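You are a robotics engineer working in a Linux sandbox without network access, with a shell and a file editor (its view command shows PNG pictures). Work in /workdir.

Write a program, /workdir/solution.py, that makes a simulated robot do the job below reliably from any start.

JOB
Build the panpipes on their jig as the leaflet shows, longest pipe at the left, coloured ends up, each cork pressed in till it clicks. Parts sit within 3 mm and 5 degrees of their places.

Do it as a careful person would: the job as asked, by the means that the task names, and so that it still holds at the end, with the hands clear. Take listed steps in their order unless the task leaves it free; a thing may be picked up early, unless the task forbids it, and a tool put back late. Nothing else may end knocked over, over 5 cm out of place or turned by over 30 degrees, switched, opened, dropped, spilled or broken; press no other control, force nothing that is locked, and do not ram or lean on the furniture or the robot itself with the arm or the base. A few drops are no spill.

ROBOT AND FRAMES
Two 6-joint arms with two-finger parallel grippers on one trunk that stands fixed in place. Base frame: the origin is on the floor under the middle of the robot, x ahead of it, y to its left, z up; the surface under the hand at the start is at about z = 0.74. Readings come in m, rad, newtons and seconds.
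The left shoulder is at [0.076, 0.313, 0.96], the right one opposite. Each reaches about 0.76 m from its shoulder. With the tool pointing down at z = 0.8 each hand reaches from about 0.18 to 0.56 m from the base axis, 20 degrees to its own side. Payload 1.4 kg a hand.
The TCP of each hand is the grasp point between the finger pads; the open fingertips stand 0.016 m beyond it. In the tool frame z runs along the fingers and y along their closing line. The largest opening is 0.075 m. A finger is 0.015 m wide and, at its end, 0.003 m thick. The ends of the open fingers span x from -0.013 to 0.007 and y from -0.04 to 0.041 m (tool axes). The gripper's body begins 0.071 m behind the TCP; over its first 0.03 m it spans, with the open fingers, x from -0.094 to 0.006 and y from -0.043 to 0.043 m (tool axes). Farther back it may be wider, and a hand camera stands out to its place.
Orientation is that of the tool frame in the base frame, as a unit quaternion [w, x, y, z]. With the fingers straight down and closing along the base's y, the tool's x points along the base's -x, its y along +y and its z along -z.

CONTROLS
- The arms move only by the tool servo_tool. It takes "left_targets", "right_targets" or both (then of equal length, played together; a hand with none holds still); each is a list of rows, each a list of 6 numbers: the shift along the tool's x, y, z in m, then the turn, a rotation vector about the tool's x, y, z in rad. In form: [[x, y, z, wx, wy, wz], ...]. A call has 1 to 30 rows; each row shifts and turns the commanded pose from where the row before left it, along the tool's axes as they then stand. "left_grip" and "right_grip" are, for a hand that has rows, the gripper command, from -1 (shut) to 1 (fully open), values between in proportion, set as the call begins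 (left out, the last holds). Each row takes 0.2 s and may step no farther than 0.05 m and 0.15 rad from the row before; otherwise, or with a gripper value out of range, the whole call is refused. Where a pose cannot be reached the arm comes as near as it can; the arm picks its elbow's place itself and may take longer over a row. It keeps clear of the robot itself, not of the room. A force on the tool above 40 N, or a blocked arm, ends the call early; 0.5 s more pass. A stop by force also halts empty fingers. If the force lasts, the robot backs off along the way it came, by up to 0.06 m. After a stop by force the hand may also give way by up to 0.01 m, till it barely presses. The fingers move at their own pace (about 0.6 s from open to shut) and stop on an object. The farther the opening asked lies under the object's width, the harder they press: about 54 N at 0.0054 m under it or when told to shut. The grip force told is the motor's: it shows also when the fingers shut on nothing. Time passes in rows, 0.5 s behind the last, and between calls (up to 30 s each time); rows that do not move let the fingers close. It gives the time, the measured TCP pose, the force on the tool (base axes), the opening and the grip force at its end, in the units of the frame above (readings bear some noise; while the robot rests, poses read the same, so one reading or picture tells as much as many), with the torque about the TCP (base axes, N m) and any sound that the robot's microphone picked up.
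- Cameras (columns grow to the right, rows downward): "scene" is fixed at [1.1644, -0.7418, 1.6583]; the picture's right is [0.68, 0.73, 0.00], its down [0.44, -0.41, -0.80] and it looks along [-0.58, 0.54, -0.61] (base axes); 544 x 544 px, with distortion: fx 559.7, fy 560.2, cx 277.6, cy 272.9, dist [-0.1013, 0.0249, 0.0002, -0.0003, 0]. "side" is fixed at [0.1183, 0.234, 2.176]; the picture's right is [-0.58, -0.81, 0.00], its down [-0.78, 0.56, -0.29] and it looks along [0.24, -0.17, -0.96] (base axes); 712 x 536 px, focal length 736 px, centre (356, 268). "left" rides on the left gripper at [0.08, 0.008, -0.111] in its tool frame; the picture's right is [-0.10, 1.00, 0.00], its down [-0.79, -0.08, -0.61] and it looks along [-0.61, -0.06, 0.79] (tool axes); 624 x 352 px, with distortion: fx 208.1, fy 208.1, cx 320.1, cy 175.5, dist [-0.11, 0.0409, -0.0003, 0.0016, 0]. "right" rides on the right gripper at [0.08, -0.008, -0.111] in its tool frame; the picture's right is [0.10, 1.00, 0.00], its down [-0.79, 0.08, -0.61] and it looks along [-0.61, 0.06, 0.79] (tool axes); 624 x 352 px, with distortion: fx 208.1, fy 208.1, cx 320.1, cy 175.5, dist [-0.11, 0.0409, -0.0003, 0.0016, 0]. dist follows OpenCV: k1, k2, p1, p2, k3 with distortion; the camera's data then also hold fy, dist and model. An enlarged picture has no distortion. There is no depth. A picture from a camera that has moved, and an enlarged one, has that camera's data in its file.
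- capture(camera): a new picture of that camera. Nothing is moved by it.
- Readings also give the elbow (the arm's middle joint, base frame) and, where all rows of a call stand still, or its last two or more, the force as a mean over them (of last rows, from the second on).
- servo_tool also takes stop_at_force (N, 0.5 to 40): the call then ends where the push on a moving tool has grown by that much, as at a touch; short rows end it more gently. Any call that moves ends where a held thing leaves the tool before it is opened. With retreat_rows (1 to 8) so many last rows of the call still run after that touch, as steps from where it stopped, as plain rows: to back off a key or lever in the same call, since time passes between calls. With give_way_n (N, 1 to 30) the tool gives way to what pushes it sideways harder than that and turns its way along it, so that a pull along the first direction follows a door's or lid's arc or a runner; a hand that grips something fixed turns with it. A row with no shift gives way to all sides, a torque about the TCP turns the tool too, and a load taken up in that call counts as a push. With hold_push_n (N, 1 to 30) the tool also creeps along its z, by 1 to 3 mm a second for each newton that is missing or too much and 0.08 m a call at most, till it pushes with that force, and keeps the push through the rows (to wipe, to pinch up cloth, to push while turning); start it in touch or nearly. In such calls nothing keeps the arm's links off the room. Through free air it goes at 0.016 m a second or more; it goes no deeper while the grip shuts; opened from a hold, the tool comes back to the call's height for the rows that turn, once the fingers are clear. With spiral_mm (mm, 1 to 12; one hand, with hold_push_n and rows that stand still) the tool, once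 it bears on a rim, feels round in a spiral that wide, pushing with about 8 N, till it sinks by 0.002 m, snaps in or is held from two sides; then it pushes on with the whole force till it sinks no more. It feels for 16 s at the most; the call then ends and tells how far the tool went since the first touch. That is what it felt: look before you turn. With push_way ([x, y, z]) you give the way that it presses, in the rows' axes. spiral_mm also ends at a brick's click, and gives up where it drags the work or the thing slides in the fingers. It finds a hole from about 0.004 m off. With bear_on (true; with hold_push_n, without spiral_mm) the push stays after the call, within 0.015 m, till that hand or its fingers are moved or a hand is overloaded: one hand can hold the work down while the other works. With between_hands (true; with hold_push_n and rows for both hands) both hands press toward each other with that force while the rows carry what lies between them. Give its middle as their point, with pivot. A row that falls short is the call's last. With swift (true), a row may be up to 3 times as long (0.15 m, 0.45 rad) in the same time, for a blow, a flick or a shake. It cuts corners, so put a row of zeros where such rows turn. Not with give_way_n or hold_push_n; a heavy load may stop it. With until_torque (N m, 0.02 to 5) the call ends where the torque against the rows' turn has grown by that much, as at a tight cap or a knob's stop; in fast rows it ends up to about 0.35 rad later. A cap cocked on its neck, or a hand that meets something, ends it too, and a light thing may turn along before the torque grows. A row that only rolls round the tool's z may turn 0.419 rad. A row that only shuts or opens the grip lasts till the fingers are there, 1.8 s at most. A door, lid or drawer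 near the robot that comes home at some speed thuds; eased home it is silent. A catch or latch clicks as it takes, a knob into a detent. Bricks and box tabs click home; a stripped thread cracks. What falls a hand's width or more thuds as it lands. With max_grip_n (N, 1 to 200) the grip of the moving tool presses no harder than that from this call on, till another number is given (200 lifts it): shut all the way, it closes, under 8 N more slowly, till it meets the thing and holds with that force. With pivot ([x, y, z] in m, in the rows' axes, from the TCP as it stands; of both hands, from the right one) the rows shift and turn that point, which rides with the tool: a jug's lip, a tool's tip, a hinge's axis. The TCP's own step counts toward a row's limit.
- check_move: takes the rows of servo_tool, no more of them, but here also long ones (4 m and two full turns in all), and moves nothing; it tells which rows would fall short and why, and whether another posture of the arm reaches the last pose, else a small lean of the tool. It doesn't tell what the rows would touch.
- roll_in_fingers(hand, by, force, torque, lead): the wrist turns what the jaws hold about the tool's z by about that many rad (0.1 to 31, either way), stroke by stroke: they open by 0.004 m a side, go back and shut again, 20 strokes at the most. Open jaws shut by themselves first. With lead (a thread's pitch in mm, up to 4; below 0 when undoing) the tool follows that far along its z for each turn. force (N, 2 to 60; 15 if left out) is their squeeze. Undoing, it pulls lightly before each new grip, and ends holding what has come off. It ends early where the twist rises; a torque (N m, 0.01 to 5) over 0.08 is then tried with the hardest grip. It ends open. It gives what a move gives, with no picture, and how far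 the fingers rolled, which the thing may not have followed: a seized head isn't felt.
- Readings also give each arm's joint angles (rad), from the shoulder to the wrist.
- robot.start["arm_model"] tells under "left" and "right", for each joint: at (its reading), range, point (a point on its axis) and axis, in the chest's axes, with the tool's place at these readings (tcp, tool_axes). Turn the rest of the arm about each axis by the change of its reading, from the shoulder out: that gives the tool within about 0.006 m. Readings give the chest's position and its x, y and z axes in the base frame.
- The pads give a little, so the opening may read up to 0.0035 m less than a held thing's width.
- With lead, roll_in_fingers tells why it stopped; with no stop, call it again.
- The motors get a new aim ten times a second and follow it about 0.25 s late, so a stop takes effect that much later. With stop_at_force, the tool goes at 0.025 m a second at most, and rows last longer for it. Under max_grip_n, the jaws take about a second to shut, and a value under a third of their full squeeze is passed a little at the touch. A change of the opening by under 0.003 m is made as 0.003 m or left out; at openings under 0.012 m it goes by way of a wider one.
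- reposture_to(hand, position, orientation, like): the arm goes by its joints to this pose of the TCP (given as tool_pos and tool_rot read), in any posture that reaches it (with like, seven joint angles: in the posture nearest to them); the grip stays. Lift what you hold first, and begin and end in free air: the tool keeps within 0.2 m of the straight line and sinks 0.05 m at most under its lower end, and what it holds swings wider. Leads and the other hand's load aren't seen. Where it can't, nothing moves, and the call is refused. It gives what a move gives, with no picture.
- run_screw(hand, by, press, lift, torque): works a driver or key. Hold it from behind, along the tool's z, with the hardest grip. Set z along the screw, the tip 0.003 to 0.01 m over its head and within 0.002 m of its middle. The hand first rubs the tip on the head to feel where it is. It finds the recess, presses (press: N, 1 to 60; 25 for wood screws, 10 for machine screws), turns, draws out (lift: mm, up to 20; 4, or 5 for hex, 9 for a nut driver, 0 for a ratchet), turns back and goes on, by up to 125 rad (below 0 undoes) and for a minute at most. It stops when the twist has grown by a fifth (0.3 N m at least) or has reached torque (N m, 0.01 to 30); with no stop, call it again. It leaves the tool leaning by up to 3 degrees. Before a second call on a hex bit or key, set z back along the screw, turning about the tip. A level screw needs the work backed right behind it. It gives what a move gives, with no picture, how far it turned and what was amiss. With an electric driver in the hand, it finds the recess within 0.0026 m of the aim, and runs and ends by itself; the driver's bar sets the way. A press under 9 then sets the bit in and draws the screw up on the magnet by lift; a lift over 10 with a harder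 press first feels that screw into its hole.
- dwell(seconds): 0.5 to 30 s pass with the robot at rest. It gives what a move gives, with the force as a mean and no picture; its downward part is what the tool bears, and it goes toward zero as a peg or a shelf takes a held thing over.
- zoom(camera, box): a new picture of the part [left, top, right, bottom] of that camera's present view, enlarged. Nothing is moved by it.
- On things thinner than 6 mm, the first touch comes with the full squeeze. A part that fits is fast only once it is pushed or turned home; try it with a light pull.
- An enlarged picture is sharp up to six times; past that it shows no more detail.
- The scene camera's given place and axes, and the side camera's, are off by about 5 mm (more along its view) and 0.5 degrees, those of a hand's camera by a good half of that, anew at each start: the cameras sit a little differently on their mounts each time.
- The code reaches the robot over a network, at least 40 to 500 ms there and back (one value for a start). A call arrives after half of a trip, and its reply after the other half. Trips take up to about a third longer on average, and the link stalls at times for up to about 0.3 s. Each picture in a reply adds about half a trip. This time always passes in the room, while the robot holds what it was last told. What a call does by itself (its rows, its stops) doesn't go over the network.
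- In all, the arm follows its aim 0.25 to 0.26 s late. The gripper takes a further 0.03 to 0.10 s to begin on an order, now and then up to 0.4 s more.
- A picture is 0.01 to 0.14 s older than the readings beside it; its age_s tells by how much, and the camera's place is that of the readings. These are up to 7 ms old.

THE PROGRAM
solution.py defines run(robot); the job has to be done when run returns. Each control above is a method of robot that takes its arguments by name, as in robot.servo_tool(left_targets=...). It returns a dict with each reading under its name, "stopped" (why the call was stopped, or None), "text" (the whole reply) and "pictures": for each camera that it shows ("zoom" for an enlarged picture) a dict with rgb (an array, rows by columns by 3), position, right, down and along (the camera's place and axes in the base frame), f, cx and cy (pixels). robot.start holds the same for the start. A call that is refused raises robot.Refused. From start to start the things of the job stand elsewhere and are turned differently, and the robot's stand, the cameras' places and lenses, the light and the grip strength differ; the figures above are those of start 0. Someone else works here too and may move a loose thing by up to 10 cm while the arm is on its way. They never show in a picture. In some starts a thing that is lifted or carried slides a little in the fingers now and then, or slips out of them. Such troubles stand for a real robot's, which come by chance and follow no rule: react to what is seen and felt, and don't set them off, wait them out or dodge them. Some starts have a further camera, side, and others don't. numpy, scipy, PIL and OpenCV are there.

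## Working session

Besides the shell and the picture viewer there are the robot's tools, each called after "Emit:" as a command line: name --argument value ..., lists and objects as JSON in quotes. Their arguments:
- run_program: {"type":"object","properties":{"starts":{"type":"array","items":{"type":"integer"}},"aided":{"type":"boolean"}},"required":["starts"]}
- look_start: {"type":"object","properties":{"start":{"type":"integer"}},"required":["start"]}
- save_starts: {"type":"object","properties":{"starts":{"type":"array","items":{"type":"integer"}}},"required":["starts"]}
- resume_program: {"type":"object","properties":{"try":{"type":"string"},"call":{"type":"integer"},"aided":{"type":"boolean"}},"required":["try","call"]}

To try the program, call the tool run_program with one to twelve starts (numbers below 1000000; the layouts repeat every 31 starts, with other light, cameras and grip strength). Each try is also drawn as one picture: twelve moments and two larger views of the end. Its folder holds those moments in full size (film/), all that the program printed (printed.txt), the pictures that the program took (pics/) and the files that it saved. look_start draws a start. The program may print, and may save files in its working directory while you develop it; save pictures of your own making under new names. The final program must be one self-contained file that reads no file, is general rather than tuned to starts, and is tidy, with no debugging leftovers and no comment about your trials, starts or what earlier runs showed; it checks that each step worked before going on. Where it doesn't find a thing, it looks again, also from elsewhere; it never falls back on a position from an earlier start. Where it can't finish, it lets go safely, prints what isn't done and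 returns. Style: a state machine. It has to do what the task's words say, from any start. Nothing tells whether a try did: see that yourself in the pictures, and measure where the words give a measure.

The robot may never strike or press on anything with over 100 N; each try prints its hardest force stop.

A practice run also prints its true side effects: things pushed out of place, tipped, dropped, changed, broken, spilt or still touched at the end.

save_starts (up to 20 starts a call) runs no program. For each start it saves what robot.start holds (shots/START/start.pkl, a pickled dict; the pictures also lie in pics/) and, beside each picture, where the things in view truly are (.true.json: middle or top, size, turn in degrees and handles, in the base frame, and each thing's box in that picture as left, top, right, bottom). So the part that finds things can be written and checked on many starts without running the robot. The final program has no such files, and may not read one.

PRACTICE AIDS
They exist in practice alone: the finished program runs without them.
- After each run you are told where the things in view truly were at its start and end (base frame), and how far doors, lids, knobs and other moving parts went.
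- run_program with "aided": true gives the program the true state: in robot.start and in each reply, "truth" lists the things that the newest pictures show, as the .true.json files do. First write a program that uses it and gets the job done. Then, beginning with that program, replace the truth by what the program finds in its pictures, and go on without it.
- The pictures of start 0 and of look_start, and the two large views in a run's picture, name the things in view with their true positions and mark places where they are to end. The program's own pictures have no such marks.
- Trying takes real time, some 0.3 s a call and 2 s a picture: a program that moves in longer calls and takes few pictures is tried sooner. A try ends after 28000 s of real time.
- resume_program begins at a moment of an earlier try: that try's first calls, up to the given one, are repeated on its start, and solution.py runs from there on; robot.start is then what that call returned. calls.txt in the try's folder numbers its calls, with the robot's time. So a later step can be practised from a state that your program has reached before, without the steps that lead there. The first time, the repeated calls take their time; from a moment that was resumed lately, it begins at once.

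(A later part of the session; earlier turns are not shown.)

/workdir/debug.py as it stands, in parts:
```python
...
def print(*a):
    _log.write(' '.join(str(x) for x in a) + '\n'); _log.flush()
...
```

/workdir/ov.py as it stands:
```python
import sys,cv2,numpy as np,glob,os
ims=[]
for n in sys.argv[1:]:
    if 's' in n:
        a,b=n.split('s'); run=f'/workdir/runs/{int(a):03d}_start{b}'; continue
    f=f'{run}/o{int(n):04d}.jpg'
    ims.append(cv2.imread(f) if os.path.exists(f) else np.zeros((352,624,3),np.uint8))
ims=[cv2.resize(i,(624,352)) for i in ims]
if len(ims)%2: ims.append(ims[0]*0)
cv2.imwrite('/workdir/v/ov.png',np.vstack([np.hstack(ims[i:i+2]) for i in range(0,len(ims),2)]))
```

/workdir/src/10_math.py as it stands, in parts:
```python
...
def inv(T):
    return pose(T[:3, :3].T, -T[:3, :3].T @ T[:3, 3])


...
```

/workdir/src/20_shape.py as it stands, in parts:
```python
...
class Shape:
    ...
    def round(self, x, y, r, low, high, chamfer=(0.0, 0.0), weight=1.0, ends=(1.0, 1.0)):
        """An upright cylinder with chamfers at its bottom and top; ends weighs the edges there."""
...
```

Emit:
run_program --starts '[44,60,48,34,51,38,53,36]'

```text
start 44: the program ran to its end; ended at 1541 s after 926 calls; force stops 0; side effects: none; picture: runs/030_start44/film.png
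truly, at the start (base frame, m): plain band middle [0.324, 0.049, 0.748], turned 111.0 degrees; strap band middle [0.654, 0.081, 0.748], turned -115.0 degrees; cane pipe middle [0.469, 0.306, 0.838], turned -117.0 degrees; cane pipe middle [0.445, 0.26, 0.829], turned -117.0 degrees; cane pipe middle [0.493, 0.352, 0.821], turned -117.0 degrees; cane pipe middle [0.446, 0.376, 0.81], turned -117.0 degrees; cane pipe middle [0.399, 0.284, 0.804], turned -117.0 degrees; cane pipe middle [0.376, 0.354, 0.797], turned -117.0 degrees; cane pipe middle [0.353, 0.307, 0.792], turned -117.0 degrees; cane pipe middle [0.4, 0.4, 0.788], turned -117.0 degrees; tuning cork middle [0.419, -0.014, 0.749], turned -178.0 degrees; tuning cork middle [0.493, -0.11, 0.76], turned -90.0 degrees; tuning cork middle [0.473, -0.187, 0.749], turned 17.0 degrees; tuning cork middle [0.568, -0.009, 0.749], turned 24.0 degrees; tuning cork middle [0.517, -0.209, 0.749], turned 94.0 degrees; tuning cork middle [0.645, -0.077, 0.749], turned -24.0 degrees
truly, at the end (base frame, m): plain band middle [0.51, 0.13, 0.778], turned 90.0 degrees; strap band middle [0.51, 0.129, 0.81], turned -90.0 degrees; cane pipe middle [0.51, 0.203, 0.846], turned -131.0 degrees; cane pipe middle [0.51, 0.182, 0.837], turned 100.0 degrees; cane pipe middle [0.51, 0.161, 0.829], turned -140.0 degrees; cane pipe middle [0.51, 0.14, 0.819], turned 11.0 degrees; cane pipe middle [0.511, 0.119, 0.813], turned -170.0 degrees; cane pipe middle [0.51, 0.098, 0.805], turned -111.0 degrees; cane pipe middle [0.51, 0.077, 0.801], turned -87.0 degrees; cane pipe middle [0.51, 0.056, 0.796], turned -159.0 degrees; tuning cork middle [0.51, 0.14, 0.879], turned 54.0 degrees; tuning cork middle [0.51, 0.161, 0.9], turned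 -110.0 degrees; tuning cork middle [0.511, 0.119, 0.867], turned -110.0 degrees; tuning cork middle [0.51, 0.203, 0.934], turned 99.0 degrees; tuning cork middle [0.51, 0.182, 0.916], turned -107.0 degrees; tuning cork middle [0.51, 0.098, 0.852], turned -80.0 degrees
calls 926 real 1678s cpu 106s open 0 clicked 8 unseen []
722 carry: the cork has slid in the fingers
814 insert: the cork is not seen over its place

start 60: the program ran to its end; ended at 1618 s after 968 calls; force stops 0; side effects: none; picture: runs/030_start60/film.png
truly, at the start (base frame, m): plain band middle [0.529, -0.029, 0.748], turned -93.0 degrees; strap band middle [0.62, 0.008, 0.748], turned -101.0 degrees; cane pipe middle [0.629, 0.266, 0.838], turned -74.0 degrees; cane pipe middle [0.643, 0.216, 0.829], turned -74.0 degrees; cane pipe middle [0.615, 0.316, 0.821], turned -74.0 degrees; cane pipe middle [0.565, 0.302, 0.81], turned -74.0 degrees; cane pipe middle [0.593, 0.202, 0.804], turned -74.0 degrees; cane pipe middle [0.529, 0.238, 0.797], turned -74.0 degrees; cane pipe middle [0.543, 0.188, 0.792], turned -74.0 degrees; cane pipe middle [0.515, 0.288, 0.788], turned -74.0 degrees; tuning cork middle [0.443, -0.155, 0.75], turned 145.0 degrees; tuning cork middle [0.404, -0.249, 0.749], turned -153.0 degrees; tuning cork middle [0.443, -0.307, 0.76], turned -90.0 degrees; tuning cork middle [0.49, -0.213, 0.76], turned -90.0 degrees; tuning cork middle [0.476, -0.347, 0.749], turned 21.0 degrees; tuning cork middle [0.575, -0.193, 0.749], turned 161.0 degrees
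truly, at the end (base frame, m): plain band middle [0.46, -0.021, 0.778], turned -90.0 degrees; strap band middle [0.46, -0.02, 0.81], turned -90.0 degrees; cane pipe middle [0.46, 0.053, 0.846], turned 179.0 degrees; cane pipe middle [0.46, 0.032, 0.837], turned -164.0 degrees; cane pipe middle [0.46, 0.011, 0.829], turned 170.0 degrees; cane pipe middle [0.46, -0.01, 0.819], turned 19.0 degrees; cane pipe middle [0.46, -0.031, 0.813], turned -20.0 degrees; cane pipe middle [0.46, -0.052, 0.805], turned -50.0 degrees; cane pipe middle [0.46, -0.073, 0.801], turned -41.0 degrees; cane pipe middle [0.46, -0.094, 0.796], turned -54.0 degrees; tuning cork middle [0.46, -0.094, 0.835], turned -113.0 degrees; tuning cork middle [0.46, -0.052, 0.852], turned -131.0 degrees; tuning cork middle [0.46, 0.032, 0.916], turned 20.0 degrees; tuning cork middle [0.46, 0.011, 0.9], turned -80.0 degrees; tuning cork middle [0.46, 0.053, 0.934], turned -71.0 degrees; tuning cork middle [0.46, -0.031, 0.867], turned -87.0 degrees
calls 968 real 1734s cpu 116s open 0 clicked 8 unseen []
812 approach: the fingers have no room at the cork
815 approach: the fingers have no room at the cork
832 insert: the right arm was stopped: stopped in row 6 (right hand): the held thing left the tool; th
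835 search cork

start 48: the program ran to its end; ended at 1661 s after 1036 calls; force stops 1, the hardest at 42 N; side effects: none; picture: runs/030_start48/film.png
truly, at the start (base frame, m): plain band middle [0.37, 0.124, 0.748], turned 86.0 degrees; strap band middle [0.633, 0.125, 0.748], turned -93.0 degrees; cane pipe middle [0.576, 0.334, 0.838], turned -105.0 degrees; cane pipe middle [0.563, 0.284, 0.829], turned -105.0 degrees; cane pipe middle [0.59, 0.385, 0.821], turned -105.0 degrees; cane pipe middle [0.539, 0.398, 0.81], turned -105.0 degrees; cane pipe middle [0.513, 0.297, 0.804], turned -105.0 degrees; cane pipe middle [0.476, 0.361, 0.797], turned -105.0 degrees; cane pipe middle [0.463, 0.311, 0.792], turned -105.0 degrees; cane pipe middle [0.489, 0.411, 0.788], turned -105.0 degrees; tuning cork middle [0.448, -0.1, 0.749], turned 39.0 degrees; tuning cork middle [0.429, -0.158, 0.749], turned 142.0 degrees; tuning cork middle [0.475, -0.283, 0.749], turned -20.0 degrees; tuning cork middle [0.528, -0.111, 0.76], turned -85.0 degrees; tuning cork middle [0.546, -0.278, 0.749], turned -29.0 degrees; tuning cork middle [0.569, -0.077, 0.749], turned 174.0 degrees
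truly, at the end (base frame, m): plain band middle [0.51, 0.08, 0.778], turned 90.0 degrees; strap band middle [0.51, 0.08, 0.81], turned -90.0 degrees; cane pipe middle [0.51, 0.154, 0.846], turned -168.0 degrees; cane pipe middle [0.51, 0.132, 0.837], turned -169.0 degrees; cane pipe middle [0.51, 0.111, 0.829], turned -179.0 degrees; cane pipe middle [0.51, 0.09, 0.819], turned -90.0 degrees; cane pipe middle [0.51, 0.069, 0.812], turned -170.0 degrees; cane pipe middle [0.51, 0.049, 0.805], turned 29.0 degrees; cane pipe middle [0.51, 0.027, 0.801], turned -73.0 degrees; cane pipe middle [0.51, 0.006, 0.796], turned 32.0 degrees; tuning cork middle [0.51, 0.112, 0.901], turned -142.0 degrees; tuning cork middle [0.51, 0.154, 0.934], turned -168.0 degrees; tuning cork middle [0.51, 0.09, 0.879], turned -81.0 degrees; tuning cork middle [0.51, 0.132, 0.916], turned -177.0 degrees; tuning cork middle [0.51, 0.069, 0.867], turned -79.0 degrees; tuning cork middle [0.51, 0.006, 0.835], turned -71.0 degrees
calls 1036 real 1809s cpu 111s open 0 clicked 7 unseen []
633 insert: the left arm does not get where it is sent
642 insert: the left arm was stopped: stopped in row 7 (left hand): the force on the tool passed its l
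922 press: the cork in pipe 1 does not click
1002 press: the cork in pipe 1 does not click
1019 press: the cork in pipe 1 does not click
1035 press: the cork in pipe 1 does not click

start 34: the program ran to its end; ended at 1496 s after 895 calls; force stops 0; side effects: none; picture: runs/030_start34/film.png
truly, at the start (base frame, m): plain band middle [0.349, 0.237, 0.748], turned -89.0 degrees; strap band middle [0.588, 0.104, 0.748], turned 51.0 degrees; cane pipe middle [0.583, 0.301, 0.838], turned -114.0 degrees; cane pipe middle [0.561, 0.254, 0.829], turned -114.0 degrees; cane pipe middle [0.604, 0.348, 0.821], turned -114.0 degrees; cane pipe middle [0.557, 0.37, 0.81], turned -114.0 degrees; cane pipe middle [0.514, 0.275, 0.804], turned -114.0 degrees; cane pipe middle [0.488, 0.344, 0.797], turned -114.0 degrees; cane pipe middle [0.466, 0.297, 0.792], turned -114.0 degrees; cane pipe middle [0.51, 0.392, 0.788], turned -114.0 degrees; tuning cork middle [0.423, -0.06, 0.749], turned 176.0 degrees; tuning cork middle [0.453, -0.168, 0.76], turned -87.0 degrees; tuning cork middle [0.456, -0.215, 0.76], turned -87.0 degrees; tuning cork middle [0.5, -0.066, 0.749], turned -44.0 degrees; tuning cork middle [0.492, -0.265, 0.749], turned -44.0 degrees; tuning cork middle [0.572, -0.096, 0.749], turned 24.0 degrees
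truly, at the end (base frame, m): plain band middle [0.46, 0.08, 0.778], turned 90.0 degrees; strap band middle [0.461, 0.079, 0.81], turned 90.0 degrees; cane pipe middle [0.46, 0.153, 0.846], turned -170.0 degrees; cane pipe middle [0.46, 0.133, 0.837], turned -170.0 degrees; cane pipe middle [0.46, 0.111, 0.829], turned 158.0 degrees; cane pipe middle [0.46, 0.09, 0.819], turned -90.0 degrees; cane pipe middle [0.46, 0.069, 0.812], turned 180.0 degrees; cane pipe middle [0.46, 0.049, 0.805], turned 38.0 degrees; cane pipe middle [0.46, 0.027, 0.801], turned -89.0 degrees; cane pipe middle [0.46, 0.006, 0.796], turned -160.0 degrees; tuning cork middle [0.46, 0.027, 0.843], turned -61.0 degrees; tuning cork middle [0.46, 0.153, 0.934], turned -90.0 degrees; tuning cork middle [0.46, 0.133, 0.916], turned -110.0 degrees; tuning cork middle [0.46, 0.069, 0.867], turned -80.0 degrees; tuning cork middle [0.46, 0.111, 0.9], turned -70.0 degrees; tuning cork middle [0.46, 0.006, 0.835], turned -120.0 degrees
calls 895 real 1612s cpu 108s open 0 clicked 8 unseen []
35 insert: the left arm does not get where it is sent

start 51: the program ran to its end; ended at 1682 s after 1005 calls; force stops 0; side effects: none; picture: runs/030_start51/film.png
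truly, at the start (base frame, m): plain band middle [0.255, 0.194, 0.748], turned -108.0 degrees; strap band middle [0.322, -0.047, 0.748], turned -107.0 degrees; cane pipe middle [0.599, 0.316, 0.838], turned -86.0 degrees; cane pipe middle [0.602, 0.265, 0.829], turned -86.0 degrees; cane pipe middle [0.595, 0.368, 0.821], turned -86.0 degrees; cane pipe middle [0.543, 0.365, 0.81], turned -86.0 degrees; cane pipe middle [0.55, 0.261, 0.804], turned -86.0 degrees; cane pipe middle [0.495, 0.31, 0.797], turned -86.0 degrees; cane pipe middle [0.498, 0.258, 0.792], turned -86.0 degrees; cane pipe middle [0.492, 0.362, 0.788], turned -86.0 degrees; tuning cork middle [0.414, -0.068, 0.749], turned 161.0 degrees; tuning cork middle [0.443, -0.21, 0.76], turned -90.0 degrees; tuning cork middle [0.391, -0.232, 0.749], turned -63.0 degrees; tuning cork middle [0.478, -0.109, 0.749], turned 11.0 degrees; tuning cork middle [0.481, -0.289, 0.749], turned 103.0 degrees; tuning cork middle [0.529, -0.083, 0.749], turned 125.0 degrees
truly, at the end (base frame, m): plain band middle [0.46, 0.03, 0.778], turned -90.0 degrees; strap band middle [0.461, 0.029, 0.81], turned -90.0 degrees; cane pipe middle [0.46, 0.103, 0.846], turned -169.0 degrees; cane pipe middle [0.46, 0.082, 0.837], turned 180.0 degrees; cane pipe middle [0.46, 0.061, 0.829], turned 180.0 degrees; cane pipe middle [0.46, 0.04, 0.819], turned -90.0 degrees; cane pipe middle [0.46, 0.019, 0.813], turned -170.0 degrees; cane pipe middle [0.46, -0.002, 0.805], turned -70.0 degrees; cane pipe middle [0.46, -0.023, 0.801], turned -48.0 degrees; cane pipe middle [0.46, -0.044, 0.796], turned -161.0 degrees; tuning cork middle [0.46, -0.044, 0.835], turned -68.0 degrees; tuning cork middle [0.46, 0.061, 0.9], turned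 20.0 degrees; tuning cork middle [0.46, 0.103, 0.934], turned 90.0 degrees; tuning cork middle [0.46, -0.023, 0.843], turned -35.0 degrees; tuning cork middle [0.46, 0.082, 0.916], turned -79.0 degrees; tuning cork middle [0.46, -0.002, 0.852], turned -105.0 degrees
calls 1005 real 1743s cpu 137s open 0 clicked 8 unseen []
10 search plain band
94 insert: the plain band does not go in
665 approach: the fingers have no room at the cork
667 approach: the fingers have no room at the cork
723 approach: the fingers have no room at the cork
782 approach: the cork is not where it was
832 search cork
842 approach: the cork is not where it was
843 search cork
851 approach: the cork is not where it was
852 search cork
860 approach: the cork is not where it was
861 search cork

start 38: the program ran to its end; ended at 1375 s after 868 calls; force stops 0; side effects: none; picture: runs/030_start38/film.png
truly, at the start (base frame, m): plain band middle [0.669, -0.01, 0.748], turned -56.0 degrees; strap band middle [0.682, 0.206, 0.748], turned 118.0 degrees; cane pipe middle [0.508, 0.274, 0.838], turned -98.0 degrees; cane pipe middle [0.501, 0.222, 0.829], turned -98.0 degrees; cane pipe middle [0.515, 0.325, 0.821], turned -98.0 degrees; cane pipe middle [0.464, 0.332, 0.81], turned -98.0 degrees; cane pipe middle [0.449, 0.229, 0.804], turned -98.0 degrees; cane pipe middle [0.405, 0.288, 0.797], turned -98.0 degrees; cane pipe middle [0.398, 0.236, 0.792], turned -98.0 degrees; cane pipe middle [0.412, 0.339, 0.788], turned -98.0 degrees; tuning cork middle [0.446, -0.146, 0.749], turned -139.0 degrees; tuning cork middle [0.438, -0.202, 0.749], turned 160.0 degrees; tuning cork middle [0.493, -0.257, 0.76], turned -90.0 degrees; tuning cork middle [0.559, -0.06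, 0.749], turned 116.0 degrees; tuning cork middle [0.54, -0.257, 0.76], turned -90.0 degrees; tuning cork middle [0.639, -0.187, 0.749], turned -92.0 degrees
truly, at the end (base frame, m): plain band middle [0.51, 0.03, 0.778], turned -90.0 degrees; strap band middle [0.51, 0.03, 0.81], turned 90.0 degrees; cane pipe middle [0.51, 0.103, 0.846], turned -113.0 degrees; cane pipe middle [0.51, 0.082, 0.837], turned -170.0 degrees; cane pipe middle [0.51, 0.061, 0.829], turned -179.0 degrees; cane pipe middle [0.51, 0.04, 0.819], turned -124.0 degrees; cane pipe middle [0.51, 0.019, 0.813], turned -84.0 degrees; cane pipe middle [0.51, -0.002, 0.805], turned -88.0 degrees; cane pipe middle [0.51, -0.023, 0.801], turned -60.0 degrees; cane pipe middle [0.51, -0.044, 0.796], turned -89.0 degrees; tuning cork middle [0.51, -0.002, 0.852], turned -100.0 degrees; tuning cork middle [0.51, 0.103, 0.934], turned -110.0 degrees; tuning cork middle [0.51, 0.082, 0.916], turned 0.0 degrees; tuning cork middle [0.51, -0.044, 0.835], turned -89.0 degrees; tuning cork middle [0.51, 0.061, 0.9], turned -119.0 degrees; tuning cork middle [0.51, -0.023, 0.843], turned -69.0 degrees
calls 868 real 1477s cpu 103s open 0 clicked 8 unseen []
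715 approach: the cork is not where it was
715 search cork

start 53: the program ran to its end; ended at 2069 s after 1178 calls; force stops 0; side effects: none; picture: runs/030_start53/film.png
truly, at the start (base frame, m): plain band middle [0.623, -0.001, 0.748], turned 73.0 degrees; strap band middle [0.393, -0.022, 0.748], turned -115.0 degrees; cane pipe middle [0.465, 0.294, 0.838], turned -95.0 degrees; cane pipe middle [0.461, 0.242, 0.829], turned -95.0 degrees; cane pipe middle [0.47, 0.346, 0.821], turned -95.0 degrees; cane pipe middle [0.418, 0.35, 0.81], turned -95.0 degrees; cane pipe middle [0.409, 0.247, 0.804], turned -95.0 degrees; cane pipe middle [0.362, 0.303, 0.797], turned -95.0 degrees; cane pipe middle [0.357, 0.251, 0.792], turned -95.0 degrees; cane pipe middle [0.366, 0.355, 0.788], turned -95.0 degrees; tuning cork middle [0.446, -0.174, 0.749], turned 173.0 degrees; tuning cork middle [0.493, -0.21, 0.76], turned -90.0 degrees; tuning cork middle [0.397, -0.268, 0.749], turned 118.0 degrees; tuning cork middle [0.528, -0.126, 0.749], turned 114.0 degrees; tuning cork middle [0.54, -0.257, 0.76], turned -90.0 degrees; tuning cork middle [0.627, -0.179, 0.749], turned 175.0 degrees
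truly, at the end (base frame, m): plain band middle [0.51, 0.03, 0.778], turned 90.0 degrees; strap band middle [0.51, 0.029, 0.81], turned -90.0 degrees; cane pipe middle [0.51, 0.103, 0.846], turned 177.0 degrees; cane pipe middle [0.51, 0.083, 0.837], turned -170.0 degrees; cane pipe middle [0.51, 0.062, 0.829], turned -170.0 degrees; cane pipe middle [0.51, 0.04, 0.819], turned -91.0 degrees; cane pipe middle [0.51, 0.02, 0.812], turned -83.0 degrees; cane pipe middle [0.51, -0.002, 0.805], turned -97.0 degrees; cane pipe middle [0.51, -0.022, 0.801], turned -60.0 degrees; cane pipe middle [0.51, -0.043, 0.796], turned -89.0 degrees; tuning cork middle [0.51, 0.02, 0.867], turned -108.0 degrees; tuning cork middle [0.511, 0.083, 0.916], turned -81.0 degrees; tuning cork middle [0.51, 0.103, 0.934], turned 180.0 degrees; tuning cork middle [0.51, -0.043, 0.835], turned -68.0 degrees; tuning cork middle [0.51, 0.062, 0.9], turned -20.0 degrees; tuning cork middle [0.51, -0.002, 0.852], turned -101.0 degrees
calls 1178 real 2210s cpu 144s open 0 clicked 8 unseen []
230 insert: the pipe 1 does not go in
298 insert: the pipe 1 does not go in
367 insert: the pipe 1 does not go in
398 release: the pipe 1 does not sit right
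613 approach: the strap band is not where it was
613 search strap band
631 approach: the strap band is not where it was
632 search strap band
900 insert: the cork is not seen over its place

start 36: the program ran to its end; ended at 1546 s after 943 calls; force stops 0; side effects: none; picture: runs/030_start36/film.png
truly, at the start (base frame, m): plain band middle [0.603, 0.327, 0.748], turned 51.0 degrees; strap band middle [0.674, -0.026, 0.748], turned -82.0 degrees; cane pipe middle [0.457, 0.286, 0.838], turned -56.0 degrees; cane pipe middle [0.486, 0.243, 0.829], turned -56.0 degrees; cane pipe middle [0.428, 0.329, 0.821], turned -56.0 degrees; cane pipe middle [0.385, 0.299, 0.81], turned -56.0 degrees; cane pipe middle [0.443, 0.213, 0.804], turned -56.0 degrees; cane pipe middle [0.371, 0.227, 0.797], turned -56.0 degrees; cane pipe middle [0.401, 0.184, 0.792], turned -56.0 degrees; cane pipe middle [0.342, 0.27, 0.788], turned -56.0 degrees; tuning cork middle [0.391, -0.196, 0.749], turned -43.0 degrees; tuning cork middle [0.429, -0.268, 0.76], turned -78.0 degrees; tuning cork middle [0.439, -0.314, 0.76], turned -78.0 degrees; tuning cork middle [0.475, -0.111, 0.749], turned -91.0 degrees; tuning cork middle [0.484, -0.304, 0.76], turned -78.0 degrees; tuning cork middle [0.53, -0.093, 0.749], turned -62.0 degrees
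truly, at the end (base frame, m): plain band middle [0.46, 0.03, 0.778], turned -90.0 degrees; strap band middle [0.46, 0.029, 0.81], turned -90.0 degrees; cane pipe middle [0.46, 0.103, 0.846], turned -68.0 degrees; cane pipe middle [0.46, 0.082, 0.837], turned 169.0 degrees; cane pipe middle [0.46, 0.061, 0.829], turned -151.0 degrees; cane pipe middle [0.46, 0.04, 0.819], turned -79.0 degrees; cane pipe middle [0.46, 0.019, 0.812], turned -170.0 degrees; cane pipe middle [0.46, -0.001, 0.805], turned -21.0 degrees; cane pipe middle [0.46, -0.023, 0.801], turned -31.0 degrees; cane pipe middle [0.46, -0.044, 0.796], turned -19.0 degrees; tuning cork middle [0.46, 0.103, 0.934], turned 92.0 degrees; tuning cork middle [0.46, 0.061, 0.9], turned 11.0 degrees; tuning cork middle [0.46, 0.04, 0.879], turned -60.0 degrees; tuning cork middle [0.46, -0.044, 0.835], turned -75.0 degrees; tuning cork middle [0.46, 0.019, 0.867], turned 30.0 degrees; tuning cork middle [0.46, -0.023, 0.843], turned -75.0 degrees
calls 943 real 1683s cpu 118s open 0 clicked 8 unseen []
681 approach: the fingers have no room at the cork
774 insert: the cork is not seen over its place
813 search cork
```

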